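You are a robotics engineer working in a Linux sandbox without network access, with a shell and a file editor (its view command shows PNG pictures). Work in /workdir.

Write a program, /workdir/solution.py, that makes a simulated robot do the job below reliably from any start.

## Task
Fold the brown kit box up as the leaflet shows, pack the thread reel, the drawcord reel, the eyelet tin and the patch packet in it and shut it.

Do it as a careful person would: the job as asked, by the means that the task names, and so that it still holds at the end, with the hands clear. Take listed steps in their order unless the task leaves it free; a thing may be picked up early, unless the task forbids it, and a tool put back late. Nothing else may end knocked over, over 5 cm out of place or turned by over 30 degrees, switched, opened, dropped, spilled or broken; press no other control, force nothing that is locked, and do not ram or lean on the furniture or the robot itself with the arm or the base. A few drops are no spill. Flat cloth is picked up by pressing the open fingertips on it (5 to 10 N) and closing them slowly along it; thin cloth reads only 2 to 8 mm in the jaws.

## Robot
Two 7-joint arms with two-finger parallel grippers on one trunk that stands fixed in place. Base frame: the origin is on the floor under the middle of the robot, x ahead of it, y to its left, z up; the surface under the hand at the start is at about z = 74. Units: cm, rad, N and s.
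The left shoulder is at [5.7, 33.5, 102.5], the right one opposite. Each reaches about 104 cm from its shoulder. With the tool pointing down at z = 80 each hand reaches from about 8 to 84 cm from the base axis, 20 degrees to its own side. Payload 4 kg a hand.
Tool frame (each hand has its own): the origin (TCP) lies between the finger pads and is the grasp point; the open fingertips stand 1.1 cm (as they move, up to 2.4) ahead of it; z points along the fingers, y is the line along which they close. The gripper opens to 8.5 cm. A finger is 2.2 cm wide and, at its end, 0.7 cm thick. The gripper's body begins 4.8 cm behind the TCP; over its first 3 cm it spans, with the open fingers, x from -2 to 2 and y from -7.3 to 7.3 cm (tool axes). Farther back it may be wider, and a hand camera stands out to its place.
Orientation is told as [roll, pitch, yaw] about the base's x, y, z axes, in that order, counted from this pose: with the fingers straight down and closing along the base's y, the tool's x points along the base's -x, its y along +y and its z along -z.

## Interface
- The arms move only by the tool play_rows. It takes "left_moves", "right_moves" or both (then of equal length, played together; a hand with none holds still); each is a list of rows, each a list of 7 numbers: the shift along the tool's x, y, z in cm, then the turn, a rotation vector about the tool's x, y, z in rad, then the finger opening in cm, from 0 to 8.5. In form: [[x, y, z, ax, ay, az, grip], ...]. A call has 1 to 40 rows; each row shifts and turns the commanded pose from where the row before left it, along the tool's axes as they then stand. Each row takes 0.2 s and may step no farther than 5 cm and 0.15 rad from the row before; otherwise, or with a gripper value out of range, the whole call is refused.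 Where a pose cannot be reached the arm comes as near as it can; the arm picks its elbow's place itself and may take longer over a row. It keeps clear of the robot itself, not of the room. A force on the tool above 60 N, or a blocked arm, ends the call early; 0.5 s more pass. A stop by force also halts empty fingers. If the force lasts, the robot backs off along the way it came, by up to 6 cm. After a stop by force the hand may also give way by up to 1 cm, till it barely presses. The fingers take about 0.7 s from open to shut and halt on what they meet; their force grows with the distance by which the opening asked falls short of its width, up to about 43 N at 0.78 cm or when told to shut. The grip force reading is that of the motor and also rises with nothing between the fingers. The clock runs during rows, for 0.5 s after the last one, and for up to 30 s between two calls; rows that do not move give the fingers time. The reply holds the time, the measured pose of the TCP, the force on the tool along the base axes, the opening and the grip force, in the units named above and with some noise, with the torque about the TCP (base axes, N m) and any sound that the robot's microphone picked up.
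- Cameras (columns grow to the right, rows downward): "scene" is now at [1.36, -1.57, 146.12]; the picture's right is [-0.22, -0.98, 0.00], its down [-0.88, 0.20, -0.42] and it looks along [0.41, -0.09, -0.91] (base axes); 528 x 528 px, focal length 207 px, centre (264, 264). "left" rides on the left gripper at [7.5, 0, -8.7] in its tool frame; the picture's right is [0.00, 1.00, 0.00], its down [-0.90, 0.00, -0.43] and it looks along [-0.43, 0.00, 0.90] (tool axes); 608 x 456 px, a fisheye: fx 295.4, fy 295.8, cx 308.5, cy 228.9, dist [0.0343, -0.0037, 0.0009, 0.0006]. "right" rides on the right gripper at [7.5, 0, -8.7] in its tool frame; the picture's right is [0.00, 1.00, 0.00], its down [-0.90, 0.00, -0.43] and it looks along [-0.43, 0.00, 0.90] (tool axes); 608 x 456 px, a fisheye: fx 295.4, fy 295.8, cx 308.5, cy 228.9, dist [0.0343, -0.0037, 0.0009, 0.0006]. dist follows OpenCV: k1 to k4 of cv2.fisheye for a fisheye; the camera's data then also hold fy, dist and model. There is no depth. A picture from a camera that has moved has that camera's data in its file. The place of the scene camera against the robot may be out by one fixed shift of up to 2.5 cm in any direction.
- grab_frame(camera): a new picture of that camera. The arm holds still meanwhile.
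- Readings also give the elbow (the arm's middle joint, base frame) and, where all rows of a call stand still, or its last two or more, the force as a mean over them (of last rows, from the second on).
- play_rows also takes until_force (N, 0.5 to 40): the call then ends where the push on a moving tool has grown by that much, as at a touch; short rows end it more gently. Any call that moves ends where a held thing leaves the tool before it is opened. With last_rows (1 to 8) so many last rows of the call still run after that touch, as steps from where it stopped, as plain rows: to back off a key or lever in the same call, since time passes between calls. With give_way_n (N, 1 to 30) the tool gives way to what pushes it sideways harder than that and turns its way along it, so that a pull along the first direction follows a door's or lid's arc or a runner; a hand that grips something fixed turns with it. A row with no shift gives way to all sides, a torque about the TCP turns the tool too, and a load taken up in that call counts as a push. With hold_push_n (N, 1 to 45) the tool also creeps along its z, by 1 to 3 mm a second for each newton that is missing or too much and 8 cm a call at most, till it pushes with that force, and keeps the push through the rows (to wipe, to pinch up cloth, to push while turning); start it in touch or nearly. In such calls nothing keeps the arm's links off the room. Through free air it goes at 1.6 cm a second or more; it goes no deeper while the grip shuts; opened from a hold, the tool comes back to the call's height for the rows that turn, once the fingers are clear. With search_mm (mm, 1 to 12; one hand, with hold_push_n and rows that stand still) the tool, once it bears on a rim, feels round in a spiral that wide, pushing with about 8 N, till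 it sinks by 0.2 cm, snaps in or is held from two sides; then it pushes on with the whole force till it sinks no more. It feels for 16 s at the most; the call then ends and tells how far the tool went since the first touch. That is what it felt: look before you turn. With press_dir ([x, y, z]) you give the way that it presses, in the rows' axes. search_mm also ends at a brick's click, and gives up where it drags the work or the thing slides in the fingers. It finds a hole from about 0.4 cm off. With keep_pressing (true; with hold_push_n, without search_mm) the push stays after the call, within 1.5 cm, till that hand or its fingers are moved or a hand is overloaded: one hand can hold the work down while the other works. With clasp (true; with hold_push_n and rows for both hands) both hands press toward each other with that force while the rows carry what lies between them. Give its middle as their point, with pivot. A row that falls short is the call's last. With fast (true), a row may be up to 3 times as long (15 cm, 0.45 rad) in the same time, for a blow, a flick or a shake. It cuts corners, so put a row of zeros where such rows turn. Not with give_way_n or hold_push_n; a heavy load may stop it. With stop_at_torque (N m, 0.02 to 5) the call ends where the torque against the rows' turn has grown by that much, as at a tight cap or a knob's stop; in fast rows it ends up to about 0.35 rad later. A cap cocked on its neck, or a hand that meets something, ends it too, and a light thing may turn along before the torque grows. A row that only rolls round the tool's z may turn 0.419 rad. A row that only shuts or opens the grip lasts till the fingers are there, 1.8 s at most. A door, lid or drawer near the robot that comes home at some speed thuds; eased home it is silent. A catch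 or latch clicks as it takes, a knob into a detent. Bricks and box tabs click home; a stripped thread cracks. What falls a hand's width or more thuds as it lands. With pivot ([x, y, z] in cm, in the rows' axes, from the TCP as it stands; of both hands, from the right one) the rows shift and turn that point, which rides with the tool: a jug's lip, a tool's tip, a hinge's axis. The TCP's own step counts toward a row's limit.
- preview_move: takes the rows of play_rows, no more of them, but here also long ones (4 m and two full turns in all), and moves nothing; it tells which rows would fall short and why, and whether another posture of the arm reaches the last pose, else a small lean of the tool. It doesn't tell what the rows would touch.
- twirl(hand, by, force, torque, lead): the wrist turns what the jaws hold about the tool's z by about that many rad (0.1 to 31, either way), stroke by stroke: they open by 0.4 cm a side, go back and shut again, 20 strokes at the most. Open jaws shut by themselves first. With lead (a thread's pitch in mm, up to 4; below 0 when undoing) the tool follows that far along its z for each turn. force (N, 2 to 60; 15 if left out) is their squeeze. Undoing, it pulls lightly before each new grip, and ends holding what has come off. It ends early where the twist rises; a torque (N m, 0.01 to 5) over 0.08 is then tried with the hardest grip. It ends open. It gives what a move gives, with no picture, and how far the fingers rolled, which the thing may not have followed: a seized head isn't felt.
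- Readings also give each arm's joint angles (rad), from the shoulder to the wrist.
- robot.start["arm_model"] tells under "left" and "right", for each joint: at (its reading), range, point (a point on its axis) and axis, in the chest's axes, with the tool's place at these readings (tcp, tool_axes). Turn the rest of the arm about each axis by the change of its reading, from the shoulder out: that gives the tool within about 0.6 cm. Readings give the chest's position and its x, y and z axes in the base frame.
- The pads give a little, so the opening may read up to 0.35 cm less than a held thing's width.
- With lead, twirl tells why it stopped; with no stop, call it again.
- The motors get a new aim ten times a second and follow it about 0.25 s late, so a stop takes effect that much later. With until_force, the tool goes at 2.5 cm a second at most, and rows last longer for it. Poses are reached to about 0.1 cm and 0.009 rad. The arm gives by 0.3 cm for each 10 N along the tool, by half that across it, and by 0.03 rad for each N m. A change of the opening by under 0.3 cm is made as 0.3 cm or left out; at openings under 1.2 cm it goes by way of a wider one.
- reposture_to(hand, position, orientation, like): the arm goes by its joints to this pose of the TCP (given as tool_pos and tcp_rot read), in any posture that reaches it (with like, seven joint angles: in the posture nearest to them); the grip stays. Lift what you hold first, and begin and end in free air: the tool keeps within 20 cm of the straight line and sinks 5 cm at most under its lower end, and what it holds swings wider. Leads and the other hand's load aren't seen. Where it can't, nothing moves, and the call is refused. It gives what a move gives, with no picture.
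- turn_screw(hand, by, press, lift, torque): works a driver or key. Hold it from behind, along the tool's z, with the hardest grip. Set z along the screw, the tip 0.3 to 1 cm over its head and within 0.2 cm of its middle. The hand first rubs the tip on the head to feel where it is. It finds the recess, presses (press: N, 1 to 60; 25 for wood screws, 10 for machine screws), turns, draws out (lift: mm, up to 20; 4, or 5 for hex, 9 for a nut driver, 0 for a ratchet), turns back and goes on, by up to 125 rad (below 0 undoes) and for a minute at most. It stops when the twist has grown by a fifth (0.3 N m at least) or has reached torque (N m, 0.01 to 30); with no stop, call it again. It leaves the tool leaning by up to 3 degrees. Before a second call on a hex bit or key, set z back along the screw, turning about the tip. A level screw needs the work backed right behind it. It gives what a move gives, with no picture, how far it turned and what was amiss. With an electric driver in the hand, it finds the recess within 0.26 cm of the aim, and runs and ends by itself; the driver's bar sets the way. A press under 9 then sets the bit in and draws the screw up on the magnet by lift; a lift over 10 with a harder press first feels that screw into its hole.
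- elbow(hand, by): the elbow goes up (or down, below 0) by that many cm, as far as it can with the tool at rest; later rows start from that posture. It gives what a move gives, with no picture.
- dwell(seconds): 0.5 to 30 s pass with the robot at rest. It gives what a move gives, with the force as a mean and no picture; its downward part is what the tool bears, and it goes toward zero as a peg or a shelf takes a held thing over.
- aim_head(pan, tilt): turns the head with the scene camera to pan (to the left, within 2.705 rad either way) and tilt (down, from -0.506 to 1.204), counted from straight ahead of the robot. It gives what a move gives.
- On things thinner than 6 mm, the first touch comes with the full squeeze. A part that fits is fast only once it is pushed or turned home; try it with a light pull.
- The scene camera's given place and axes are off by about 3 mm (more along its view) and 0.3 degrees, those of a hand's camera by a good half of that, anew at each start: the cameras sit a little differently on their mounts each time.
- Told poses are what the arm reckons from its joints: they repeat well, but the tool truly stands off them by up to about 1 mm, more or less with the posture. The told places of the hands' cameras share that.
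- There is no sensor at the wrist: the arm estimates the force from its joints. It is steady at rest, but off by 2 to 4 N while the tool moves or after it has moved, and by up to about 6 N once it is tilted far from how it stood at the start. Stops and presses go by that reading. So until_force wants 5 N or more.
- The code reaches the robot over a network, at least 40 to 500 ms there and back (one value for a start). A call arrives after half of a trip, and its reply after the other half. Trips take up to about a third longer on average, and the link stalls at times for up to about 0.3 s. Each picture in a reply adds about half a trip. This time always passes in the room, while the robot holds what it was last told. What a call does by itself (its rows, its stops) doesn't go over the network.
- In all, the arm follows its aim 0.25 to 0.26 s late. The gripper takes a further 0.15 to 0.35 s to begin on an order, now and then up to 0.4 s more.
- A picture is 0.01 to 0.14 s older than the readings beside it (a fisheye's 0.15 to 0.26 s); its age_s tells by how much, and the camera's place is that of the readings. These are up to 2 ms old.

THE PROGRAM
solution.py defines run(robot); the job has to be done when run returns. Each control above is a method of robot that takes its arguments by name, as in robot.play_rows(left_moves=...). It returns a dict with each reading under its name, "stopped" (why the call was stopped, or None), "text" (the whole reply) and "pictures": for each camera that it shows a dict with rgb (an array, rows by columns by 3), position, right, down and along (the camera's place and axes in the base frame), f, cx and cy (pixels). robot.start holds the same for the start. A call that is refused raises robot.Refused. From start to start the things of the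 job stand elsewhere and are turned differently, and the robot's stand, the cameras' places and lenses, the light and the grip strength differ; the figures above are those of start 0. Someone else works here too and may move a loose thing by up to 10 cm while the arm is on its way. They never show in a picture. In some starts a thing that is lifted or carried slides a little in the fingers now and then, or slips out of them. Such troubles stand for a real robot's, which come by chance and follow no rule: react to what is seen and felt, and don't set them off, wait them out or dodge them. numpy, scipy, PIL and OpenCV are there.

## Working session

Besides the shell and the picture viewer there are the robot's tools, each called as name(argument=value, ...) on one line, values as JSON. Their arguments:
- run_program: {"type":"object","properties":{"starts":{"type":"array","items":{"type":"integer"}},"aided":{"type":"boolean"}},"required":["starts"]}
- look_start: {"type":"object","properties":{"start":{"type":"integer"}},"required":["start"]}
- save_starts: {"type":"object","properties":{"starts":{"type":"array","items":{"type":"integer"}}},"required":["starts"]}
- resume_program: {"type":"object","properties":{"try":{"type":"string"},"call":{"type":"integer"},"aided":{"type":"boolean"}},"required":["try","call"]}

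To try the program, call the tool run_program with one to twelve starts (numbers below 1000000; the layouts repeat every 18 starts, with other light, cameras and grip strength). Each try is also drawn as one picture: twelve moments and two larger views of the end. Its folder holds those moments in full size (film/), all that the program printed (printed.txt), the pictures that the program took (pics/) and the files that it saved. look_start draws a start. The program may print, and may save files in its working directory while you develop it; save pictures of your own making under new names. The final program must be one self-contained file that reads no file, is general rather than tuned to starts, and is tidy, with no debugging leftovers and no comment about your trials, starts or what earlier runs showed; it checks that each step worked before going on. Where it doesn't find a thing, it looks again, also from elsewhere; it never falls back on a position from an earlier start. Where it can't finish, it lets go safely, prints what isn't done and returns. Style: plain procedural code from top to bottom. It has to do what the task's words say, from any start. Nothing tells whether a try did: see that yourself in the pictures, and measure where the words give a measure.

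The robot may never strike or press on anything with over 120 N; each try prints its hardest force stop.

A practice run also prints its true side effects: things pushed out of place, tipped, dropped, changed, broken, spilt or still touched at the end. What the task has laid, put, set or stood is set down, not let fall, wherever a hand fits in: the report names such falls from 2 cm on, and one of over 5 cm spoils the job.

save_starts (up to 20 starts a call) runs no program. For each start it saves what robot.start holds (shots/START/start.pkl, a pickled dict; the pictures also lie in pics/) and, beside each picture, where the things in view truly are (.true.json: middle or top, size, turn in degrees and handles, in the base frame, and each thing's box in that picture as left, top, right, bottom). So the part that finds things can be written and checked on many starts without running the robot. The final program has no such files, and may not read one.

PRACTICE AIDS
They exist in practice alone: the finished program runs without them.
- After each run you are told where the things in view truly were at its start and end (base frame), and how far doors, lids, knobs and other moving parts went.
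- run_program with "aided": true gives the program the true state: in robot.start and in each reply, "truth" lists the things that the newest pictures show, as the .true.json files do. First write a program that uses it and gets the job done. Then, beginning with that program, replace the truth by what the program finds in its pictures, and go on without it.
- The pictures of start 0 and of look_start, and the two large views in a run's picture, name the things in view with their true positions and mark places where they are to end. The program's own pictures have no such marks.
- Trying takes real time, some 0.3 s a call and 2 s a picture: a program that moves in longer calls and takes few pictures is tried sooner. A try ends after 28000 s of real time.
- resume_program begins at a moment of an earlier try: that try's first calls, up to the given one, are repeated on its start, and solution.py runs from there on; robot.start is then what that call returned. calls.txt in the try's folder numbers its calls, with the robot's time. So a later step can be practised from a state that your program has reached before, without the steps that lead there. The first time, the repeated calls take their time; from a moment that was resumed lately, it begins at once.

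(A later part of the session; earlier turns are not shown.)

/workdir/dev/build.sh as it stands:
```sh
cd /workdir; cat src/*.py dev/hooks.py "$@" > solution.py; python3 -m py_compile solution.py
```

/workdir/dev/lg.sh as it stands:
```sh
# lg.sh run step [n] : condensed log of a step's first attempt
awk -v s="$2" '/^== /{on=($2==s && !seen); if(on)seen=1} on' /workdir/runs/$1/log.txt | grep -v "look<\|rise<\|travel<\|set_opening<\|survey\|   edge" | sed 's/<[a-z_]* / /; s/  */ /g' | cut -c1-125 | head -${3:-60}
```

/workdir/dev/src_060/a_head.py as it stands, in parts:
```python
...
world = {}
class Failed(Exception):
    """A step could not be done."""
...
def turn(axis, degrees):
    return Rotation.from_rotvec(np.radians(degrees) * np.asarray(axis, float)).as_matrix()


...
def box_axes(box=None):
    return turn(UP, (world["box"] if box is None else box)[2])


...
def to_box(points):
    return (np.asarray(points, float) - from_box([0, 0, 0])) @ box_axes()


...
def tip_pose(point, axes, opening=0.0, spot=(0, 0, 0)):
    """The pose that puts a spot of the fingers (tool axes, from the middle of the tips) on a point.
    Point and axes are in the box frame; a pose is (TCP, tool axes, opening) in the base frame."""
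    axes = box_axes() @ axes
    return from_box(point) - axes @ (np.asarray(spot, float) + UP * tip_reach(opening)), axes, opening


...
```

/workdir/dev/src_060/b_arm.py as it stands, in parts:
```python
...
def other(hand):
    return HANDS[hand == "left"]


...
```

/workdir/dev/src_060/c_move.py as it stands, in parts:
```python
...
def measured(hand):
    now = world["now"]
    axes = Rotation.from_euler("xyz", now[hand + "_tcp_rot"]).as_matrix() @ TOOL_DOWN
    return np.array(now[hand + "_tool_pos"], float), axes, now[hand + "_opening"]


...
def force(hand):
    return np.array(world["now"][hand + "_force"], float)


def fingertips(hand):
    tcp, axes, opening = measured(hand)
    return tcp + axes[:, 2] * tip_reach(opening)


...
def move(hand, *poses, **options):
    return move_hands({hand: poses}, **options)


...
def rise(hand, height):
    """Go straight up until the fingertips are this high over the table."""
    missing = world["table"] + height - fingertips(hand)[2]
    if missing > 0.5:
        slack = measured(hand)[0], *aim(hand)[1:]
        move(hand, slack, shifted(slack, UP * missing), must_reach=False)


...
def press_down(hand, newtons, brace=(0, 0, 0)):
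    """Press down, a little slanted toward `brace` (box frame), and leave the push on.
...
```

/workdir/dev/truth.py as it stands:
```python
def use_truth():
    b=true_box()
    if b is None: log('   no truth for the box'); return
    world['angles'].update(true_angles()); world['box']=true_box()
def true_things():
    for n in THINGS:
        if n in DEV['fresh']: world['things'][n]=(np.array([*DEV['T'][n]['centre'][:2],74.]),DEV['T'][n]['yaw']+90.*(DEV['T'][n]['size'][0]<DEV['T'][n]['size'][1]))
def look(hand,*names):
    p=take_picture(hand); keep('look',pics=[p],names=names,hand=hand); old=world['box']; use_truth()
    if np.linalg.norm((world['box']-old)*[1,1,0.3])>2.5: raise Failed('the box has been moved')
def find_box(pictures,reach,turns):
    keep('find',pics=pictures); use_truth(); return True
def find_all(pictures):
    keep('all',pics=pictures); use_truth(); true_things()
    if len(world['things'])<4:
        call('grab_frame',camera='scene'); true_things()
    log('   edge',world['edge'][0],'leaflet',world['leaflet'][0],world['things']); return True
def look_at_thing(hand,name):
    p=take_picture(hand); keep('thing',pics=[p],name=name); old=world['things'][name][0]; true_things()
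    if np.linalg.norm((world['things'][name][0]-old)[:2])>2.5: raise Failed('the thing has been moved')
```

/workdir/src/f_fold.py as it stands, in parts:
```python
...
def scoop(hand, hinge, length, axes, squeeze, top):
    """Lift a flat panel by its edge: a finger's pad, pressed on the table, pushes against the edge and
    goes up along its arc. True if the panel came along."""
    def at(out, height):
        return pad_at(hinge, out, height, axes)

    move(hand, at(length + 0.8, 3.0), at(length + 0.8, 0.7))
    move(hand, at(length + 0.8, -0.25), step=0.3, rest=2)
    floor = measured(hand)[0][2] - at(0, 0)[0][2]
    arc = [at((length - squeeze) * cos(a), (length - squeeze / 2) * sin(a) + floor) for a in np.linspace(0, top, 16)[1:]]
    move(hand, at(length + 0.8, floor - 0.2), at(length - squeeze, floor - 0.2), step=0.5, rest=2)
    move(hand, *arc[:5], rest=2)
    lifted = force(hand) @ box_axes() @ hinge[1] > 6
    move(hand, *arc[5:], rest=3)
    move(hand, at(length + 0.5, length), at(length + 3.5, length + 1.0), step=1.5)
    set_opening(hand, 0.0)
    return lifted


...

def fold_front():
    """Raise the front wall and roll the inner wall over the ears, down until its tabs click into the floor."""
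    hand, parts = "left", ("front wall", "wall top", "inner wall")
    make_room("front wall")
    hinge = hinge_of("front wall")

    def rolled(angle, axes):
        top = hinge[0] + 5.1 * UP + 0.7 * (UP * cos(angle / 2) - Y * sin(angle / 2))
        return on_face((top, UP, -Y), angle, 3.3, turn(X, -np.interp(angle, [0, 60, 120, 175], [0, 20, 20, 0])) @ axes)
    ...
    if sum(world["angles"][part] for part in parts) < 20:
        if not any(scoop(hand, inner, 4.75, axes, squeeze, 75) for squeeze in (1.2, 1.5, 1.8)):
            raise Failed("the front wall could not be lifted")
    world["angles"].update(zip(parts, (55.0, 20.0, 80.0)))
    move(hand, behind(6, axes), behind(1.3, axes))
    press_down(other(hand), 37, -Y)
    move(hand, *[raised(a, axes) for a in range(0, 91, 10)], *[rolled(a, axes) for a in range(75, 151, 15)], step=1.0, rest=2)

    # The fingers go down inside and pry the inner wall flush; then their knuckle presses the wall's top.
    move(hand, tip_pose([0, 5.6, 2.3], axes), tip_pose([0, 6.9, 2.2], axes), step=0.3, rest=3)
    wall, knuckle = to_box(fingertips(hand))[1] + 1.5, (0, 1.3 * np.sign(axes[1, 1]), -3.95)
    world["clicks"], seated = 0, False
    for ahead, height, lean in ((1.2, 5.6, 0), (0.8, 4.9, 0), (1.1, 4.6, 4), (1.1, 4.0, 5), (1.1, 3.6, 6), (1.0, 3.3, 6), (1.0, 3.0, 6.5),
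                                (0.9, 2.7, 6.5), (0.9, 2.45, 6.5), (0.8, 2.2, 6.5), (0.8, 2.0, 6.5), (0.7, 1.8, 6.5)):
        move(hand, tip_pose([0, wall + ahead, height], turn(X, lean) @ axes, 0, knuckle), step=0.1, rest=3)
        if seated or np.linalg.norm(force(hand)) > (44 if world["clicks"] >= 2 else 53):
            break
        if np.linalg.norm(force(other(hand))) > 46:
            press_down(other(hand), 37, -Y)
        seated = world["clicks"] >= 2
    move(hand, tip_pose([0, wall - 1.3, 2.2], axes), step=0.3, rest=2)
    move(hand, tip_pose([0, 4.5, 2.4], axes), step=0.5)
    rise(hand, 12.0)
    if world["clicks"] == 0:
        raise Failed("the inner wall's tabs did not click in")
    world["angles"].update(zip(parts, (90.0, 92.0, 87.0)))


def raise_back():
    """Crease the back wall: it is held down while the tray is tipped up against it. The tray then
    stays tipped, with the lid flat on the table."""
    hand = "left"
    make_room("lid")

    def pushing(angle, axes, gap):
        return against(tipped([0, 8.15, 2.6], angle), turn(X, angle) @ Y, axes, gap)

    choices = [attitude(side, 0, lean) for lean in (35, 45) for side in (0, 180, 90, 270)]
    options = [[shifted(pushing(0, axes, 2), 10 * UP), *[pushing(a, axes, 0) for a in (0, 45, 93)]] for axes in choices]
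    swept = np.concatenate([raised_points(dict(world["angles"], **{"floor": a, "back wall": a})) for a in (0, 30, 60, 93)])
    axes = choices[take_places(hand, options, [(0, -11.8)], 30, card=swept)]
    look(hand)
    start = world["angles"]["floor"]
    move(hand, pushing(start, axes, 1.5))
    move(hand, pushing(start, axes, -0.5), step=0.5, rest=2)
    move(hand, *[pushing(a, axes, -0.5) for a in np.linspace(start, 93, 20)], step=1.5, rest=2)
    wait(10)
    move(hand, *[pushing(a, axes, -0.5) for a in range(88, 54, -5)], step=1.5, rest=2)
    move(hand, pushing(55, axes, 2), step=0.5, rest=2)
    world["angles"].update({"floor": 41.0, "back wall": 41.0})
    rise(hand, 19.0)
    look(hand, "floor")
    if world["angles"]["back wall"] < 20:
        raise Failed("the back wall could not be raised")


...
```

```bash
cd /workdir && echo 060_4; sh dev/lg.sh 060_start4 0 45 | tail -16; echo 060_13; sh dev/lg.sh 060_start13 0 45 | tail -14; echo 060_8; sh dev/lg.sh 060_start8 2 16
```

```text
060_4
#22 slide_box l[-2.3 13.3 0.3] F[ 3 -3 7]r[ -7.9 -11. 0.2] F[ 5 -2 9] box=[ 58.9 -14.3 1.2]
#23 slide_box l[-2.4 13.6 13.9] F[1 0 0]r[ -8.2 -10.8 13.9] F[ 0 -1 0]
#24 slide_box left
#25 slide_box right
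 place near side, right hand [ 58.86 -14.24 1.13] [1.9] -> [ 58.86 -14.24 0. ] [1.9, 1.9, -0.0, 1.4, 7.4, 1.0, -1.2]
 margin best_pair right 1.43 [3, 84]
#30 take_places l[ 1.5 -0. 1.3] F[-1 1 -1]
#31 press_down l[ 1.6 -0.1 0.6] F[-7 7 24]
#32 press_down l[ 1.6 -0.1 0.6] F[-4 9 34]
#33 press_down l[ 1.6 -0.1 0.6] F[ 0 8 36]
#34 press_down l[ 1.6 -0.1 0.6] F[ 4 6 33]
#38 scoop r[-11.1 -3. 1. ] F[3 1 2] w5.05 g0
#39 scoop r[-11. -3. -0.] F[1 1 2] w5.05 g0
#40 scoop r[-10.1 -3. -0.1] F[-16 0 10] w5.25 g13
#41 scoop r[-9.9 -3.2 0.5] F[0 1 0] w4.99 g0 Ns=5 box=[ 59.2 -14.4 1.7] STOP stopped in row 4 (right hand): the held thing le
 FAILED stopped in row 4 (right hand): the held thing left the tool; the commanded pose is now the measured one
060_13
#19 slide_box l[-1.7 3.5 0.2] F[5 2 6]r[ -5.2 -21.1 0.3] F[ 3 -2 5] box=[ 40.1 -17.6 12.8]
#20 slide_box l[-2. 3.8 13.6] F[-1 1 -2]r[ -5.4 -21.1 14.1] F[-2 -1 -1]
#21 slide_box left
#22 slide_box right
 place near side, left hand [ 40.1 -17.64 12.75] [1.2] -> [ 46.85 -17.64 0. ] [1.9, 1.9, 2.5, 5.5, 5.0, 5.2, 1.5]
#26 take_places r[2.9 0. 1.3] F[-1 0 1]
#27 press_down r[ 2.9 -0. 0.6] F[-3 -2 18]
#28 press_down r[ 2.9 -0. 0.6] F[ 0 -3 32]
#29 press_down r[ 2.9 -0. 0.5] F[ 5 -2 35]
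#33 scoop l[-11.1 3. 0.9] F[1 1 0] w4.96 g0
#34 scoop l[-11. 3. 0.] F[0 1 1] w4.96 g0
#35 scoop l[-10.1 3. -0.1] F[-13 0 4] w5.24 g6
#36 scoop l[-10.1 3. 0.5] F[-1 -1 0] w4.96 g0 Ns=3 Fs=1 tilt=1 STOP stopped in row 3 (left hand): the held thing left the too
 FAILED stopped in row 3 (left hand): the held thing left the tool; the commanded pose is now the measured one
060_8
== 2 fold the front ears in t=139 call 54
 place front ears [ 51.98 -11.06 -33.76] [-0.9] -> [ 51.98 -11.06 -9. ] [7.7, 7.0, 0.1, 2.1, 3.2, 2.2, 2.2]
#60 slide_box l[-0. 3. 1.3] F[-1 -1 -2]r[ 0. -22. 1.4] F[-2 1 1]
#61 press_down l[0. 3. 0.6] F[-1 0 -2]
#62 press_down l[0. 3. 0.2] F[-2 0 2]
#63 press_down l[0. 3. 0.2] F[-4 1 7]
#64 press_down r[ 0. -22. 1.1] F[-1 0 0]
#65 press_down r[ 0.1 -22. 0.8] F[-1 0 1]
#66 press_down r[ 0.1 -22. 0.6] F[0 0 1]
#67 press_down r[ 0. -22. 0.4] F[-1 0 2]
#68 press_down r[ 0. -22. 0.2] F[0 0 4]
#69 slide_box l[-1.3 2.7 0.2] F[1 1 7]r[ 11.3 -18.8 0.2] F[-2 0 5] box=[ 51.8 -11.3 -22.7]
#70 slide_box l[-1.6 2.5 13.7] F[-1 1 -2]r[ 11.3 -18.9 14.1] F[-1 0 2]
#71 slide_box left
#72 slide_box right
 place front ears [ 51.82 -11.26 -22.71] [0.2] -> [ 51.82 -11.26 -12. ] [7.7, 6.8, 0.5, 1.7, 3.9, 3.1, 1.6]
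```

```bash
cd /workdir && sh dev/lg.sh 060_start8 2 40 | tail -16; for s in 6 5 8; do echo $s; sh dev/lg.sh 060_start$s 4 70 | grep fold_front | sed -n '2,12p' | cut -c17-; done
```

```text
#84 press_down r[ 0. -22. 0.2] F[-2 0 8]
#85 slide_box l[-0.4 2.9 0.2] F[1 1 6]r[ 4.8 -21.5 0.2] F[-4 0 9] box=[ 52.1 -11.4 -15.5]
#86 slide_box l[-0.7 3. 13.7] F[ 0 0 -2]r[ 5. -21.4 14. ] F[-1 0 1]
#87 slide_box left
#88 slide_box right
 place front ears [ 52.05 -11.44 -15.56] [0.9] -> [ 52.05 -11.44 -9. ] [7.5, 7.1, -0.0, 2.0, 3.1, 2.5, 2.5]
#92 take_places r[-0. -4. 1.3] F[0 0 1]
#93 press_down r[ 0. -3.9 0.7] F[-3 -3 14]
#94 press_down r[ 0. -3.9 0.7] F[-5 -5 29]
#97 fold_ears l[-11.5 6.8 2.4] F[ 0 0 -1]
#98 fold_ears l[-4.1 5.3 2.2] F[-1 1 -1] Ns=83 Nfe=147 box=[ 52.3 -11.5 -16. ]
#99 wait dwell
#100 fold_ears l[-5. 10.9 2.3] F[-1 0 -2] Nfe=85
#102 fold_ears l[11.8 7.3 2.1] F[ 0 0 -1]
#103 fold_ears l[6.3 9.1 3.1] F[ 1 0 -1] Ns=86 Fs=91 Ffe=8 IW=1 box=[ 50.1 -12.7 -8.6] STOP stopped in row 23 (left hand): th
 FAILED stopped in row 23 (left hand): the arm was blocked; the commanded pose is now the measured one
6
l[0. 4.5 3.4] F[-1 -2 4] Ns=90 Fs=89 Nfe=89 Ffe=89 FW=86 WT=12 IW=123
l[-0.1 5.3 2.6] F[ 1 -22 -1] FW=91 WT=17 IW=138
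l[-0.1 5.4 2.5] F[ 0 -15 8] WT=24 IW=136
l[-0.1 5.5 1.7] F[ 0 -8 8] Fs=91 WT=37 IW=130
l[-0.1 5.7 1.5] F[ 0 -14 10] WT=44 IW=127
l[-0. 5.8 1.4] F[ 0 -12 19] WT=48 IW=124
l[-0. 5.9 1.4] F[ -2 -10 24] WT=52 IW=122
l[-0. 5.8 1.2] F[ -2 -10 26] FW=89 WT=71 IW=103
l[0. 5.8 1.2] F[-3 -8 30]
l[0. 5.8 1.1] F[-4 -4 35]
l[0. 5.8 1.1] F[-4 -3 39]
5
l[-0. 4.6 3.4] F[ 0 -1 7] Ns=90 Fs=91 Nfe=89 Ffe=89 FW=85 WT=11 IW=123
l[-0.1 5.1 3.1] F[ 0 -23 3] FW=88 WT=7 IW=135
l[-0.1 5.7 2.5] F[-2 -9 12] FW=91 WT=24
l[-0. 5.5 1.6] F[ 0 -6 10] WT=32 IW=132
l[-0. 5.7 1.4] F[ -1 -12 11] WT=38 IW=129
l[-0. 5.8 1.3] F[ -2 -11 19] WT=42 IW=127
l[0. 5.9 1.2] F[ -2 -10 24] WT=52 IW=119
l[-0. 5.8 1. ] F[-2 -8 25] FW=89 WT=74 IW=97
l[0. 5.8 1. ] F[-4 -6 29]
l[0. 5.8 0.9] F[-4 -3 35]
l[0. 5.8 0.9] F[-5 -3 38]
8
l[-0. 4.6 3.4] F[ 0 -2 3] Ns=89 Nfe=89 Ffe=89 FW=85 WT=12 IW=121
l[-0.1 5.4 2.3] F[ 4 -16 -2] FW=91 WT=17 IW=138
l[-0.1 5.5 2.2] F[ 1 -12 6] Ns=90 WT=23 IW=136
l[-0. 5.6 1.6] F[-1 -7 8] Fs=90 WT=33 IW=131
l[-0. 5.8 1.4] F[ 1 -13 8] WT=40 IW=129
l[0. 5.9 1.3] F[ -3 -10 17] WT=44 IW=126
l[0.1 5.9 1.2] F[-4 -9 22] WT=53 IW=119
l[0. 5.8 1. ] F[-5 -8 24] FW=89 WT=73 IW=98
l[0.1 5.8 0.9] F[-7 -8 28]
l[0.1 5.9 0.9] F[-9 -5 33]
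l[0.1 5.9 0.9] F[-9 -5 36]
```

```bash
cd /workdir && cat src/b_arm.py
```

```text
# ---------------------------------------------------------------------------- model of the arms

def other(hand):
    return HANDS[hand == "left"]


def outward(hand):
    """The sign of y on this hand's side."""
    return 1 if hand == "left" else -1


def joints(hand):
    return np.array(world["now"][hand + "_joint angles"], float)


def forward(hand, q):
    """For each row of joint angles: the joints' points and axes, the TCP and the tool axes."""
    model = world["arms"][hand]
    axes, shift = np.tile(world["chest axes"], (len(q), 1, 1)), np.tile(world["chest"], (len(q), 1))
    points, directions = [], []
    for j in range(7):
        point = axes @ model["point"][j] + shift
        direction = axes @ unit(model["axis"][j])
        step = Rotation.from_rotvec(direction * (q[:, j:j + 1] - model["at"][j])).as_matrix()
        axes, shift = step @ axes, np.einsum("nij,nj->ni", step, shift - point) + point
        points.append(point)
        directions.append(direction)
    tool_axes = axes @ np.array(model["tool_axes"]).T
    return np.stack(points, 1), np.stack(directions, 1), axes @ model["tcp"] + shift, tool_axes


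def shoulder_of(hand):
    return forward(hand, joints(hand)[None])[0][0, 1]


def inverse(hand, tcp, axes, swing, q=None):
    """Joint angles for each pose, with the elbow up and swung sideways by `swing` cm.
    Also tells by how much each pose is missed."""
    shoulder = shoulder_of(hand)
    reach = tcp - 31.0 * axes[:, :, 2] - shoulder
    sideways = unit(np.cross(UP, reach))
    if q is None:
        q = np.tile([0.0, 0.4, 0.0, 1.6, 0.0, 1.1, 0.0], (len(tcp), 1))
        for j, now, wanted in ((0, lambda f: f[0][:, 5] - shoulder, reach), (6, lambda f: f[3][:, :, 0], axes[:, :, 0])):
            found = forward(hand, q)
            axis, start = found[1][:, j], now(found)
            start = start - axis * (start * axis).sum(1, keepdims=True)
            q[:, j] += np.arctan2((np.cross(start, wanted) * axis).sum(1), (start * wanted).sum(1))
    for _ in range(25):
        points, directions, got, got_axes = forward(hand, q)
        error = np.hstack([tcp - got, 25 * Rotation.from_matrix(axes @ got_axes.transpose(0, 2, 1)).as_rotvec(),
                           0.3 * (swing - ((points[:, 3] - shoulder) * sideways).sum(1))[:, None]])
        if np.abs(error).max() < 0.02:
            break
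        elbow = (np.cross(directions, points[:, 3:4] - points) * sideways[:, None]).sum(2) * (np.arange(7) < 3)
        slope = np.concatenate([np.cross(directions, got[:, None] - points), 25 * directions, 0.3 * elbow[..., None]], 2)
        step = np.linalg.solve(slope @ slope.transpose(0, 2, 1) + 2.0 * np.eye(7), slope @ error[..., None])[..., 0]
        q = q + step * np.minimum(1, 0.4 / (np.abs(step).max(1, keepdims=True) + 1e-9))
    return q, np.linalg.norm(error[:, :6], axis=1)


def hand_balls(opening):
    """Balls (x, y, z, radius in the tool frame) that cover the gripper and its cameras."""
    half, tip = opening / 2, tip_reach(opening)
    balls = [[0, 0, -7.5, 3.0], [0, 0, -12.5, 4.4], [0, 0, -17.5, 4.4], [-3.8, 0, -10.1, 2.8], [7.9, 0, -9.7, 2.4],
             [5, 0, -11.3, 1.5], [6, 0, -16, 2.7], [6, 3, -16, 2.5], [6, -3, -16, 2.5]]
    for side in (1, -1):
        balls += [[0, side * (half + 0.4), tip - 0.9, 1.2], [0, side * (half + 0.5), tip - 2.7, 1.3],
                  [0, side * (half + 1.6), tip - 5.0, 1.9], [0, side * (3.6 + 0.6 * half), tip - 7.0, 2.0],
                  [0, side * (5.0 + 0.35 * half), -6.3 - 0.45 * half, 2.0]]
    return np.array(balls, float)


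def arm_balls(hand, q, opening):
    """For each row of joint angles, the middles of the balls that cover arm and hand; and their radii."""
    points, _, tcp, axes = forward(hand, q)
    local = hand_balls(opening)
    middles, radii = [tcp[:, None] + local[:, :3] @ axes.transpose(0, 2, 1)], [local[:, 3]]
    for a, b, sizes in ((0, 1, [6.5, 6.5]), (1, 3, [8.5, 7.5, 6.5, 6.5, 6.5, 7.5, 8.5]),
                        (3, 5, [8.5, 7.0, 6.0, 6.0, 6.5, 7.5]), (5, 6, [7.5, 6.0, 5.0])):
        share = np.linspace(0, 1 if b < 6 else 0.6, len(sizes))[None, :, None]
        middles.append(points[:, a:a + 1] * (1 - share) + points[:, b:b + 1] * share)
        radii.append(sizes)
    return np.concatenate(middles, 1), np.concatenate(radii)


def room_gap(middles, radii):
    """The least gap between the balls and the leaflet, the robot's mast or the things on the table."""
    gaps = [np.hypot(middles[..., 0] + 3, middles[..., 1]) - 9.0 - radii]
    if "leaflet" in world:
        foot, axes, size = world["leaflet"]
        local = (middles - foot) @ axes
        gaps.append(np.linalg.norm(local - np.clip(local, size[0], size[1]), axis=-1) - radii)
    for name, (place, _) in world["things"].items():
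        if name != world.get("fetching"):
            width, length, height = THINGS[name]
            gaps.append(np.hypot(np.maximum(np.linalg.norm(middles[..., :2] - place[:2], axis=-1) - length / 2, 0),
                                 np.maximum(middles[..., 2] - world["table"] - height, 0)) - radii)
    return np.min(gaps, axis=(0, -1))


def postures(hand, options):
    """Work out each option, a list of poses, with several swings of the elbow. Gives, for each such
    way, the option's number, the joint angles at its first pose, the balls that it sweeps with their
    radii, and its margin in cm to the ends of the joints and to the room."""
    swings = np.array([0.0, 12.0, -12.0])
    index, swing = np.repeat(np.arange(len(options)), len(swings)), np.tile(swings, len(options))
    limits = np.array(world["arms"][hand]["range"])
    limits[3, 0] = 0.45
    q, first, margin, swept, sizes = None, None, np.full(len(index), 9.0), [], []
    for k in range(len(options[0])):
        tcp, axes = (np.array([options[i][k][part] for i in index]) for part in (0, 1))
        q, missed = inverse(hand, tcp, axes, swing, q)
        if first is None:
            first = q = (q + np.pi) % (2 * np.pi) - np.pi
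        middles, radii = arm_balls(hand, q, options[0][k][2])
        to_limit = 15 * np.minimum(np.minimum(q - limits[:, 0], limits[:, 1] - q).min(1), q[:, 5] * np.sign(first[:, 5]) - 0.1)
        margin = np.min([margin, to_limit, room_gap(middles, radii), np.where(missed > 0.3, -missed, 9.0)], axis=0)
        swept.append(middles)
        sizes.append(radii)
    return index, first, np.concatenate(swept, 1), np.concatenate(sizes), margin - 0.02 * np.abs(swing)


def ball_gap(middles, radii, other_middles, other_radii):
    """The least gap between each set of balls and one other set."""
    squares = (middles ** 2).sum(-1)[..., None] + (other_middles ** 2).sum(-1) - 2 * middles @ other_middles.T
    return (np.sqrt(np.maximum(squares, 0)) - radii[:, None] - other_radii).min((-1, -2))


def best_way(hand, options, enough=3.0):
    """The option with the most room beside the other arm as it stands; among those with enough
    room the earliest. Gives its number, its first joint angles and its margin."""
    index, q, middles, radii, margin = postures(hand, options)
    beside, sizes = arm_balls(other(hand), joints(other(hand))[None], world["aim"][other(hand)][2])
    margin = np.minimum(margin, ball_gap(middles, radii, beside[0], sizes))
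    best = np.argmax(np.minimum(margin, enough) + 0.01 * margin - 0.3 * index / len(options))
    return index[best], q[best], margin[best]


def best_pair(hand, options, other_options, enough=3.0):
    """Like best_way, for the options of one hand together with those of the other."""
    ways = postures(hand, options), postures(other(hand), other_options)
    merit = [np.minimum(w[4], enough) - w[0] / (w[0].max() + 1) for w in ways]
    mine, theirs = np.argsort(-merit[0])[:20], np.argsort(-merit[1])[:400]
    best = None
    for i in mine:
        gap = ball_gap(ways[1][2][theirs], ways[1][3], ways[0][2][i], ways[0][3])
        margin = np.minimum(np.minimum(ways[0][4][i], ways[1][4][theirs]), gap)
        score = 2 * np.minimum(margin, 1.2) + 0.01 * margin + 0.5 * (merit[0][i] + merit[1][theirs])
        j = theirs[np.argmax(score)]
        if best is None or score.max() > best[0]:
            best = score.max(), (ways[0][0][i], ways[0][1][i]), (ways[1][0][j], ways[1][1][j]), margin[np.argmax(score)]
    return best[1:]
```

```bash
cd /workdir && python - <<'E'
import re
p='src/f_fold.py'; s=open(p).read()
s=s.replace('''    floor = measured(hand)[0][2] - at(0, 0)[0][2]
''','''    floor = measured(hand)[0][2] - at(0, 0)[0][2]
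    if (fingertips(hand) + 2.5 * box_axes() @ hinge[1] - world["edge"][0]) @ world["edge"][1] < 0:
        floor = max(floor, 0.12)
''')
a=s.index("    # The fingers go down inside and pry the inner wall flush"); b=s.index("def raise_back")
s=s[:a]+'''    move(hand, tip_pose([0, 5.6, 2.3], axes), tip_pose([0, 6.9, 2.2], axes), step=0.3, rest=3)
    world["clicks"] = 0
    for pry, lean in ((19, 6.5), (23, 8.0), (26, 5.0)):
        if world["clicks"] < 2:
            press_wall_top(hand, axes, pry, lean)
    move(hand, tip_pose([0, to_box(fingertips(hand))[1], 2.2], axes), step=0.3, rest=2)
    move(hand, tip_pose([0, 4.5, 2.4], axes), step=0.5)
    rise(hand, 12.0)
    if world["clicks"] == 0:
        raise Failed("the inner wall's tabs did not click in")
    world["angles"].update(zip(parts, (90.0, 92.0, 87.0)))


'''+s[b:]
s=s.replace('''def fold_front():''','''def press_wall_top(hand, axes, pry, lean):
    """The fingertips pry the inner wall flush with a steady force, while their knuckle presses the wall's top down."""
    knuckle, seated = (0, 1.3 * np.sign(axes[1, 1]), -3.95), False
    place = np.array([0, to_box(fingertips(hand))[1] + 1.5 + pry / 16])
    for height in (5.7, 5.2, 4.9, 4.6, 4.3, 4.0, 3.7, 3.4, 3.1, 2.8, 2.55, 2.3, 2.1, 1.9):
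        leaning = turn(X, np.interp(height, [3.7, 4.6, 5.2], [lean, 0.7 * lean, 0])) @ axes
        move(hand, tip_pose([*place, height], leaning, 0, knuckle), step=0.1, rest=3)
        if seated or np.linalg.norm(force(hand)) > (44 if world["clicks"] >= 2 else 53):
            return
        place += np.clip(((force(hand) @ box_axes())[:2] + [0, pry]) / 18, -0.4, 0.4)
        if np.linalg.norm(force(other(hand))) > 46:
            press_down(other(hand), 37, -Y)
        seated = world["clicks"] >= 2


def fold_front():''')
open(p,'w').write(s)
E
ls runs/060_start2/*.pkl | sed 's/.*\///' | tr '\n' ' '; grep -n "^#12[0-9]" runs/060_start2/log.txt | cut -c1-90; grep "look<fold_front" runs/060_start5/log.txt | head -2
```

```text
look0006_all.pkl look0010_look.pkl look0024_find.pkl look0027_look.pkl look0034_look.pkl look0047_look.pkl look0051_look.pkl look0057_look.pkl look0070_look.pkl look0074_look.pkl look0079_look.pkl look0091_look.pkl look0094_look.pkl look0100_look.pkl look0112_look.pkl look0122_look.pkl look0129_look.pkl look0164_all.pkl look0166_look.pkl look0173_look.pkl look0201_all.pkl look0203_look.pkl look0210_look.pkl look0238_all.pkl look0240_look.pkl look0247_look.pkl state0006_0.pkl state0047_1.pkl state0070_2.pkl state0091_3.pkl state0118_4.pkl state0164_4.pkl state0201_4.pkl state0238_4.pkl 135:#120 rise<take_places r[11.4 -5.6 11.9] F[ 1  0 -1]
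136:#121 travel<take_places r[ 0.  -3.  11.9] F[0 0 1]
137:#122 look<take_places right
138:#123 take_places<fold_front r[-0.  -3.   1.3] F[0 0 0]
139:#124 press_down<take_places r[-0.  -3.   0.7] F[-3  0 21]
140:#125 press_down<take_places r[-0.  -2.9  0.7] F[-8 -5 38]
141:#126 press_down<take_places r[-0.  -2.9  0.6] F[-9 -8 41]
142:#127 travel<take_places l[-0.1 17.1 12. ] F[-1 -3  2]
143:#128 set_opening<travel l[-0.2 17.1 12.3] F[-1 -2  1] w4.95 g0
144:#129 look<fold_front left
#127 look<fold_front left
#171 look<fold_front left
```

```bash
cd /workdir && sh dev/build.sh dev/truth.py && python dev/mock.py '[2,13]' 2>&1 | tail -3
```

```text
     slide [ 42.  -17.5  18. ] -> [ 45.8 -17.5   0. ] [2.2, 1.7, 3.0, 6.0, 5.5, 5.6, 1.5]
The box is folded, packed and shut.
    192 calls 10 s
```

run_program(starts=[2,4,13,5], aided=true)

```text
start 2: the program ran to its end; ended at 885 s after 366 calls; force stops 0; side effects: none; picture: runs/061_start2/film.png
truly, at the start (base frame, cm): brown kit box middle [44.1, -22.2, 74.1], turned 178.0 degrees; thread reel middle [36.9, 2.9, 75.6], turned 80.0 degrees; brown kit box inside top [44.1, -22.3, 74.3], turned 178.0 degrees; drawcord reel middle [48.8, 15.1, 75.2], turned 59.0 degrees; eyelet tin middle [37.3, 10.6, 75.0], turned -76.0 degrees; patch packet middle [49.5, 2.9, 75.1], turned -96.0 degrees; red long-sleeved top middle [69.1, 29.3, 76.4], its own corners (two of the hem, then the upper outer ends) [[70.4, 38.9, 74.5], [77.9, 20.7, 74.3], [71.6, 25.0, 74.8], [63.6, 28.7, 74.3]], the middle of its top edge [75.7, 31.7, 74.1], 20% lying open; brown kit box left side middle [54.3, -22.4, 74.1], turned to -0.0 degrees (shut 90.0, open 0.0); brown kit box left front ear middle [54.6,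 -11.7, 74.1], turned to -0.0 degrees (shut 90.0, open 0.0); brown kit box front wall middle [44.4, -11.4, 74.1], turned to -0.0 degrees (shut 90.0, open 0.0); brown kit box inner wall middle [44.6, -5.7, 74.1], turned to 0.0 degrees (shut 90.0, open 0.0); brown kit box wall top middle [44.5, -8.6, 74.1], turned to -0.0 degrees (shut 90.0, open 0.0); brown kit box left back ear middle [54.0, -33.1, 74.1], turned to 0.0 degrees (shut 90.0, open 0.0); brown kit box back wall middle [43.8, -32.9, 74.1], turned to -0.0 degrees (shut 90.0, open 0.0); brown kit box right side middle [33.9, -21.9, 74.1], turned to -0.0 degrees (shut 90.0, open 0.0); brown kit box right front ear middle [34.2, -11.2, 74.1], turned to -0.0 degrees (shut 90.0, open 0.0)
truly, at the end (base frame, cm): brown kit box middle [45.3, -18.3, 74.1], turned -179.0 degrees; brown kit box inside top [45.3, -18.5, 74.3], turned -179.0 degrees; brown kit box lid middle [45.3, -19.0, 79.2], turned to 92.8 degrees (shut 90.0, open 0.0); brown kit box wall top middle [45.1, -10.5, 79.3], turned to 86.1 degrees (shut 90.0, open 0.0); brown kit box lid flap middle [45.1, -11.3, 77.0], turned to 86.9 degrees (shut 90.0, open 0.0); brown kit box inner wall middle [45.1, -10.8, 76.8], turned to 93.1 degrees (shut 90.0, open 0.0); brown kit box front wall middle [45.1, -10.1, 76.7], turned to 89.5 degrees (shut 90.0, open 0.0); brown kit box right lid wing middle [38.4, -18.9, 77.2], turned to 98.5 degrees (shut 90.0, open 0.0); brown kit box left lid wing middle [52.2, -18.5, 77.2], turned to 98.9 degrees (shut 90.0, open 0.0); brown kit box right side middle [37.7, -18.5, 76.7], turned to 91.4 degrees (shut 90.0, open 0.0); brown kit box left side middle [52.9, -18.1, 76.7], turned to 90.9 degrees (shut 90.0, open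 0.0); brown kit box back wall middle [45.5, -26.6, 76.7], turned to 87.6 degrees (shut 90.0, open 0.0); brown kit box left back ear middle [50.3, -26.0, 76.7], turned to 89.5 degrees (shut 90.0, open 0.0); leaflet middle [78.7, -28.8, 87.3], turned -95.0 degrees
truly, parts that move: brown kit box left side turns from 90 (shut) to 0 (open) degrees: -0 at the start, -0 to 154.8 on the way, 90.9 at the end; brown kit box left front ear turns from 90 (shut) to 0 (open) degrees: -0 at the start, -58.3 to 147.6 on the way, 89.6 at the end; brown kit box front wall turns from 90 (shut) to 0 (open) degrees: -0 at the start, -0 to 90.7 on the way, 89.5 at the end; brown kit box inner wall turns from 90 (shut) to 0 (open) degrees: 0 at the start, 0 to 137.8 on the way, 93.1 at the end; brown kit box wall top turns from 90 (shut) to 0 (open) degrees: -0 at the start, -0 to 86.5 on the way, 86.1 at the end; brown kit box left back ear turns from 90 (shut) to 0 (open) degrees: 0 at the start, -58.3 to 150.6 on the way, 89.5 at the end; brown kit box back wall turns from 90 (shut) to 0 (open) degrees: -0 at the start, -0 to 90.8 on the way, 87.6 at the end; brown kit box right side turns from 90 (shut) to 0 (open) degrees: -0 at the start, -0 to 156.5 on the way, 91.4 at the end
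The box is folded, packed and shut.

start 4: the program ran to its end; ended at 931 s after 368 calls; force stops 0; side effects: none; picture: runs/061_start4/film.png
truly, at the start (base frame, cm): brown kit box middle [63.2, -22.8, 74.1], turned -169.0 degrees; thread reel middle [58.0, 12.5, 75.6], turned 111.0 degrees; brown kit box inside top [63.3, -23.0, 74.3], turned -169.0 degrees; drawcord reel middle [71.0, 18.9, 75.2], turned 61.0 degrees; eyelet tin middle [59.1, 19.1, 75.0], turned -121.0 degrees; patch packet middle [71.6, 5.5, 75.1], turned -118.0 degrees; brown kit box right front ear middle [51.2, -14.1, 74.1], turned to -0.0 degrees (shut 90.0, open 0.0); brown kit box right side middle [53.2, -24.7, 74.1], turned to -0.0 degrees (shut 90.0, open 0.0); brown kit box front wall middle [61.2, -12.3, 74.1], turned to -0.0 degrees (shut 90.0, open 0.0); brown kit box wall top middle [60.7, -9.4, 74.1], turned to -0.0 degrees (shut 90.0, open 0.0); brown kit box inner wall middle [60.2, -6.6, 74.1], turned to 0.0 degrees (shut 90.0, open 0.0); brown kit box right back ear middle [55.2, -35.2, 74.1], turned to 0.0 degrees (shut 90.0, open 0.0); brown kit box back wall middle [65.2, -33.4, 74.1], turned to -0.0 degrees (shut 90.0, open 0.0); brown kit box left front ear middle [71.3, -10.4, 74.1], turned to -0.0 degrees (shut 90.0, open 0.0); brown kit box left side middle [73.3, -20.9, 74.1], turned to -0.0 degrees (shut 90.0, open 0.0)
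truly, at the end (base frame, cm): brown kit box middle [59.9, -10.3, 74.2], turned -166.0 degrees; thread reel middle [58.0, 12.5, 75.6], turned 111.0 degrees; brown kit box inside top [60.0, -10.5, 74.3], turned -166.0 degrees; drawcord reel middle [71.0, 18.9, 75.2], turned 61.0 degrees; eyelet tin middle [59.1, 19.1, 75.0], turned -121.0 degrees; patch packet middle [71.6, 5.5, 75.1], turned -118.0 degrees; brown kit box wall top middle [58.0, -2.7, 79.2], turned to 93.4 degrees (shut 90.0, open 0.0); brown kit box inner wall middle [58.1, -3.1, 76.7], turned to 85.8 degrees (shut 90.0, open 0.0); brown kit box front wall middle [58.0, -2.4, 76.7], turned to 89.5 degrees (shut 90.0, open 0.0); brown kit box left back ear middle [66.4, -16.7, 76.6], turned to 90.7 degrees (shut 90.0, open 0.0); brown kit box right back ear middle [57.2, -19.1, 76.6], turned to 90.4 degrees (shut 90.0, open 0.0); brown kit box left side middle [67.3, -8.5, 76.7], turned to 91.5 degrees (shut 90.0, open 0.0); brown kit box right side middle [52.6, -12.2, 76.7], turned to 91.1 degrees (shut 90.0, open 0.0); brown kit box back wall middle [62.5, -20.7, 74.2], turned to 0.0 degrees (shut 90.0, open 0.0); brown kit box lid middle [65.0, -30.6, 74.1], turned to -0.0 degrees (shut 90.0, open 0.0); brown kit box left lid wing middle [74.0, -28.7, 74.2], turned to 0.0 degrees (shut 90.0, open 0.0)
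truly, parts that move: brown kit box right front ear turns from 90 (shut) to 0 (open) degrees: -0 at the start, -69.3 to 147.6 on the way, 89.6 at the end; brown kit box right side turns from 90 (shut) to 0 (open) degrees: -0 at the start, -0.1 to 158.1 on the way, 91.1 at the end; brown kit box front wall turns from 90 (shut) to 0 (open) degrees: -0 at the start, -0 to 90.7 on the way, 89.5 at the end; brown kit box wall top turns from 90 (shut) to 0 (open) degrees: -0 at the start, -0.3 to 95 on the way, 93.4 at the end; brown kit box inner wall turns from 90 (shut) to 0 (open) degrees: 0 at the start, 0 to 137 on the way, 85.8 at the end; brown kit box right back ear turns from 90 (shut) to 0 (open) degrees: 0 at the start, -69.3 to 154.7 on the way, 90.4 at the end; brown kit box back wall turns from 90 (shut) to 0 (open) degrees: -0 at the start, -0 to 0.2 on the way, 0 at the end; brown kit box left front ear turns from 90 (shut) to 0 (open) degrees: -0 at the start, -72.3 to 153.7 on the way, 89.6 at the end
Trying to fold the front ears in: the box has been moved
Trying to fold the front ears in: the box has been moved
Trying to fold and lock the front wall: stopped in row 6 (left hand): the arm was blocked; the commanded pose is now the measured one
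Trying to fold and lock the front wall: stopped in row 7 (left hand): the arm was blocked; the commanded pose is now the measured one
Trying to fold and lock the front wall: stopped in row 6 (left hand): the arm was blocked; the commanded pose is now the measured one
Trying to fold and lock the front wall: stopped in row 6 (left hand): the arm was blocked; the commanded pose is now the measured one
Not done: fold and lock the front wall; raise the back wall; fold the near wing; fold the far wing; fold the flap; set the tray on its floor; pack the patch packet; pack the thread reel; pack the drawcord reel; pack the eyelet tin; shut the lid

start 13: the program ran to its end; ended at 760 s after 346 calls; force stops 0; side effects: none; picture: runs/061_start13/film.png
truly, at the start (base frame, cm): brown kit box middle [42.0, -17.5, 74.1], turned -162.0 degrees; thread reel middle [37.9, 15.1, 75.6], turned 87.0 degrees; brown kit box inside top [42.1, -17.7, 74.3], turned -162.0 degrees; drawcord reel middle [52.7, 22.1, 75.2], turned 87.0 degrees; eyelet tin middle [41.4, 22.4, 75.0], turned -63.0 degrees; patch packet middle [48.1, 13.5, 75.1], turned -111.0 degrees; brown kit box left back ear middle [55.1, -24.4, 74.1], turned to 0.0 degrees (shut 90.0, open 0.0); brown kit box left side middle [51.7, -14.3, 74.1], turned to -0.0 degrees (shut 90.0, open 0.0); brown kit box back wall middle [45.4, -27.7, 74.1], turned to -0.0 degrees (shut 90.0, open 0.0); brown kit box left lid wing middle [57.4, -34.8, 74.1], turned to 0.0 degrees (shut 90.0, open 0.0); brown kit box left front ear middle [48.3, -4.1, 74.1], turned to -0.0 degrees (shut 90.0, open 0.0); brown kit box lid middle [48.6, -37.4, 74.1], turned to 0.0 degrees (shut 90.0, open 0.0); brown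 kit box front wall middle [38.6, -7.3, 74.1], turned to -0.0 degrees (shut 90.0, open 0.0); brown kit box right back ear middle [35.7, -30.9, 74.1], turned to 0.0 degrees (shut 90.0, open 0.0); brown kit box right side middle [32.3, -20.8, 74.1], turned to -0.0 degrees (shut 90.0, open 0.0); leaflet middle [76.1, -12.8, 87.3], turned -92.0 degrees
truly, at the end (base frame, cm): brown kit box middle [40.4, -18.2, 74.1], turned -167.0 degrees; brown kit box inside top [40.4, -18.3, 74.3], turned -167.0 degrees; brown kit box lid middle [40.5, -18.9, 79.2], turned to 92.9 degrees (shut 90.0, open 0.0); brown kit box wall top middle [38.6, -10.5, 79.3], turned to 84.5 degrees (shut 90.0, open 0.0); brown kit box lid flap middle [38.8, -11.3, 77.0], turned to 86.8 degrees (shut 90.0, open 0.0); brown kit box inner wall middle [38.7, -10.9, 76.8], turned to 94.6 degrees (shut 90.0, open 0.0); brown kit box front wall middle [38.6, -10.2, 76.7], turned to 89.5 degrees (shut 90.0, open 0.0); brown kit box right lid wing middle [33.7, -20.1, 77.2], turned to 98.6 degrees (shut 90.0, open 0.0); brown kit box left lid wing middle [47.2, -17.0, 77.2], turned to 99.2 degrees (shut 90.0, open 0.0); brown kit box left front ear middle [43.2, -9.5, 76.7], turned to 89.6 degrees (shut 90.0, open 0.0); brown kit box right side middle [33.0, -19.8, 76.7], turned to 91.4 degrees (shut 90.0, open 0.0); brown kit box left side middle [47.8, -16.5, 76.7], turned to 90.7 degrees (shut 90.0, open 0.0); brown kit box back wall middle [42.2, -26.2, 76.7], turned to 87.6 degrees (shut 90.0, open 0.0); brown kit box left back ear middle [46.7, -24.8, 76.7], turned to 89.5 degrees (shut 90.0, open 0.0); leaflet middle [76.1, -12.8, 87.3], turned -92.0 degrees
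truly, parts that move: brown kit box left back ear turns from 90 (shut) to 0 (open) degrees: 0 at the start, -59.8 to 150.1 on the way, 89.5 at the end; brown kit box left side turns from 90 (shut) to 0 (open) degrees: -0 at the start, -0 to 155.3 on the way, 90.7 at the end; brown kit box back wall turns from 90 (shut) to 0 (open) degrees: -0 at the start, -0 to 90.9 on the way, 87.6 at the end; brown kit box left lid wing turns from 90 (shut) to 0 (open) degrees: 0 at the start, 0 to 166.9 on the way, 99.2 at the end; brown kit box left front ear turns from 90 (shut) to 0 (open) degrees: -0 at the start, -59.9 to 147.5 on the way, 89.6 at the end; brown kit box lid turns from 90 (shut) to 0 (open) degrees: 0 at the start, 0 to 92.9 on the way, 92.9 at the end; brown kit box front wall turns from 90 (shut) to 0 (open) degrees: -0 at the start, -0 to 90.7 on the way, 89.5 at the end; brown kit box right back ear turns from 90 (shut) to 0 (open) degrees: 0 at the start, -66 to 154.4 on the way, 90 at the end
The box is folded, packed and shut.

start 5: the program ran to its end; ended at 808 s after 353 calls; force stops 0; side effects: none; picture: runs/061_start5/film.png
truly, at the start (base frame, cm): brown kit box middle [41.9, -15.2, 74.1], turned 173.0 degrees; thread reel middle [31.8, 16.0, 75.6], turned 91.0 degrees; brown kit box inside top [41.9, -15.4, 74.3], turned 173.0 degrees; drawcord reel middle [38.9, 20.7, 75.2], turned 95.0 degrees; eyelet tin middle [26.6, 24.7, 75.0], turned -64.0 degrees; patch packet middle [40.6, 11.1, 75.1], turned -109.0 degrees; leaflet middle [66.3, -11.4, 87.3], turned -94.0 degrees; brown kit box front wall middle [43.1, -4.6, 74.1], turned to -0.0 degrees (shut 90.0, open 0.0); brown kit box left side middle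 [52.0, -16.4, 74.1], turned to -0.0 degrees (shut 90.0, open 0.0); brown kit box wall top middle [43.4, -1.7, 74.1], turned to -0.0 degrees (shut 90.0, open 0.0); brown kit box left front ear middle [53.2, -5.7, 74.1], turned to -0.0 degrees (shut 90.0, open 0.0); brown kit box inner wall middle [43.8, 1.1, 74.1], turned to 0.0 degrees (shut 90.0, open 0.0); brown kit box right side middle [31.7, -14.1, 74.1], turned to -0.0 degrees (shut 90.0, open 0.0); brown kit box right front ear middle [33.0, -3.4, 74.1], turned to -0.0 degrees (shut 90.0, open 0.0); brown kit box back wall middle [40.7, -25.9, 74.1], turned to -0.0 degrees (shut 90.0, open 0.0); red long-sleeved top middle [59.1, 39.3, 76.4], its own corners (two of the hem, then the upper outer ends) [[60.4, 48.9, 74.5], [67.9, 30.7, 74.3], [61.6, 35.0, 74.8], [53.6, 38.7, 74.3]], the middle of its top edge [65.7, 41.7, 74.1], 20% lying open
truly, at the end (base frame, cm): brown kit box middle [38.3, -18.8, 74.1], turned -168.0 degrees; brown kit box inside top [38.3, -19.0, 74.3], turned -168.0 degrees; brown kit box lid middle [38.4, -19.5, 79.2], turned to 92.7 degrees (shut 90.0, open 0.0); brown kit box wall top middle [36.7, -11.2, 79.3], turned to 82.1 degrees (shut 90.0, open 0.0); brown kit box lid flap middle [36.9, -12.0, 77.1], turned to 87.0 degrees (shut 90.0, open 0.0); brown kit box inner wall middle [36.8, -11.5, 76.8], turned to 97.0 degrees (shut 90.0, open 0.0); brown kit box front wall middle [36.6, -10.8, 76.7], turned to 89.5 degrees (shut 90.0, open 0.0); brown kit box right lid wing middle [31.6, -20.6, 77.3], turned to 99.1 degrees (shut 90.0, open 0.0); brown kit box left lid wing middle [45.1, -17.8, 77.3], turned to 98.8 degrees (shut 90.0, open 0.0); brown kit box right side middle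 [30.8, -20.4, 76.7], turned to 90.9 degrees (shut 90.0, open 0.0); brown kit box left side middle [45.7, -17.3, 76.7], turned to 90.6 degrees (shut 90.0, open 0.0); brown kit box back wall middle [40.0, -26.9, 76.7], turned to 87.6 degrees (shut 90.0, open 0.0); brown kit box left back ear middle [44.5, -25.6, 76.7], turned to 89.5 degrees (shut 90.0, open 0.0); leaflet middle [66.3, -11.4, 87.3], turned -94.0 degrees
truly, parts that move: brown kit box front wall turns from 90 (shut) to 0 (open) degrees: -0 at the start, -0 to 90.7 on the way, 89.5 at the end; brown kit box left side turns from 90 (shut) to 0 (open) degrees: -0 at the start, -0 to 157.2 on the way, 90.6 at the end; brown kit box wall top turns from 90 (shut) to 0 (open) degrees: -0 at the start, -0 to 82.6 on the way, 82.1 at the end; brown kit box left front ear turns from 90 (shut) to 0 (open) degrees: -0 at the start, -66.1 to 151.2 on the way, 89.6 at the end; brown kit box inner wall turns from 90 (shut) to 0 (open) degrees: 0 at the start, 0 to 138.4 on the way, 97 at the end; brown kit box right side turns from 90 (shut) to 0 (open) degrees: -0 at the start, -0 to 158 on the way, 90.9 at the end; brown kit box right front ear turns from 90 (shut) to 0 (open) degrees: -0 at the start, -69.1 to 149.5 on the way, 89.6 at the end; brown kit box back wall turns from 90 (shut) to 0 (open) degrees: -0 at the start, -0 to 91 on the way, 87.6 at the end
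Trying to fold and lock the front wall: there is no room for both hands at the box
The box is folded, packed and shut.
```

```bash
cd /workdir; sh dev/lg.sh 061_start4 2 40 | tail -15; sh dev/lg.sh 061_start4 4 70 | tail -19 | sed 's/press_wall_top/pwt/'; echo; sh dev/lg.sh 061_start5 4 6
```

```text
#116 slide_box right
 place front ears [ 58.54 -13.46 -1.27] [1.6] -> [ 58.54 -13.46 0. ] [1.5, 1.5, 0.1, 1.8, 7.5, 1.5, -0.6]
#119 take_places r[ 0. -4. 1.3] F[0 2 2]
#120 press_down r[-0. -4. 0.6] F[-2 -2 15]
#121 press_down r[ 0. -4. 0.6] F[-6 -4 28]
#124 fold_ears l[-11.5 6.8 2.4] F[ 1 2 -1]
#125 fold_ears l[-4.1 5.3 2.2] F[ 2 1 -1] Ns=83 Nfe=148 box=[ 58.9 -13.5 -1.9]
#126 wait dwell
#127 fold_ears l[-5. 10.9 2.2] F[3 1 0] Ns=81 Nfe=86
#129 fold_ears l[11.3 6.7 2.6] F[ 2 0 -1]
#130 fold_ears l[4.6 5.2 2.3] F[4 3 1] Fs=142 Ffe=-20 IW=1 box=[ 57.8 -14.2 8. ]
#131 wait dwell
#132 fold_ears l[ 4.9 11.1 2.1] F[1 2 1] Fs=122 Ffe=1 box=[ 57.8 -13.9 9.4]
#134 fold_ears l[-0. 10. 13.] F[ 0 1 -2]
 FAILED the box has been moved
#244 press_down r[ 0.2 -3. 0.6] F[-3 1 35]
#245 press_down r[ 0.2 -3. 0.6] F[-2 4 36]
#246 press_down r[ 0.3 -3. 0.6] F[-2 7 36]
#247 fold_front l[-0. 4.6 3.5] F[1 0 4] Ns=89 Nfe=89 FW=85 WT=12 IW=121
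#248 fold_front l[-0.1 5.1 3.1] F[ 6 -21 4] FW=88 WT=8 IW=132
#249 pwt l[-0.2 5.6 2.7] F[ 1 -7 10] FW=91 WT=20 IW=137
#250 pwt l[-0.1 5.7 2.3] F[ -1 -10 11] Ns=90 WT=31 IW=133
#251 pwt l[-0.1 6. 2. ] F[ 1 -14 10] WT=48 IW=126
#252 pwt l[-0.1 6.2 1.7] F[ 2 -18 10] WT=58 IW=122
#253 pwt l[-0.1 6.3 1.6] F[ 1 -16 13] WT=59 IW=120
#254 pwt l[-0.1 6.3 1.5] F[ -1 -17 16] WT=60 IW=119
#255 pwt l[-0.1 6.3 1.5] F[ 0 -19 18] WT=62 IW=118
#256 pwt l[-0.1 6.3 1.5] F[ -1 -18 22] WT=64 IW=116
#257 pwt l[-0.1 6.3 1.4] F[ -1 -18 25] WT=67 IW=113
#258 pwt l[-0.1 6.3 1.4] F[ 0 -17 29] WT=70 IW=110
#259 pwt l[-0. 6.3 1.4] F[ 0 -19 31] WT=72 IW=109
#260 pwt l[-0.1 6.3 1.3] F[ 0 -19 32] FW=90 WT=82 IW=98 <<click, click>>
#261 pwt l[-0.1 6.3 1.2] F[ 2 1 -1] WT=85 IW=94 STOP stopped in row 6 (left hand): the arm was blocked; the comman
 FAILED stopped in row 6 (left hand): the arm was blocked; the commanded pose is now the measured one

== 4 fold and lock the front wall t=297 call 117
 place front wall [ 38.22 -19.58 12.15] [8.] -> [ 38.22 -19.58 12. ] [3.6, -3.5, 0.4, 6.9, 0.9, 8.0, 1.5]
 margin best_pair left -1.15 [0, 3]
 FAILED there is no room for both hands at the box
```

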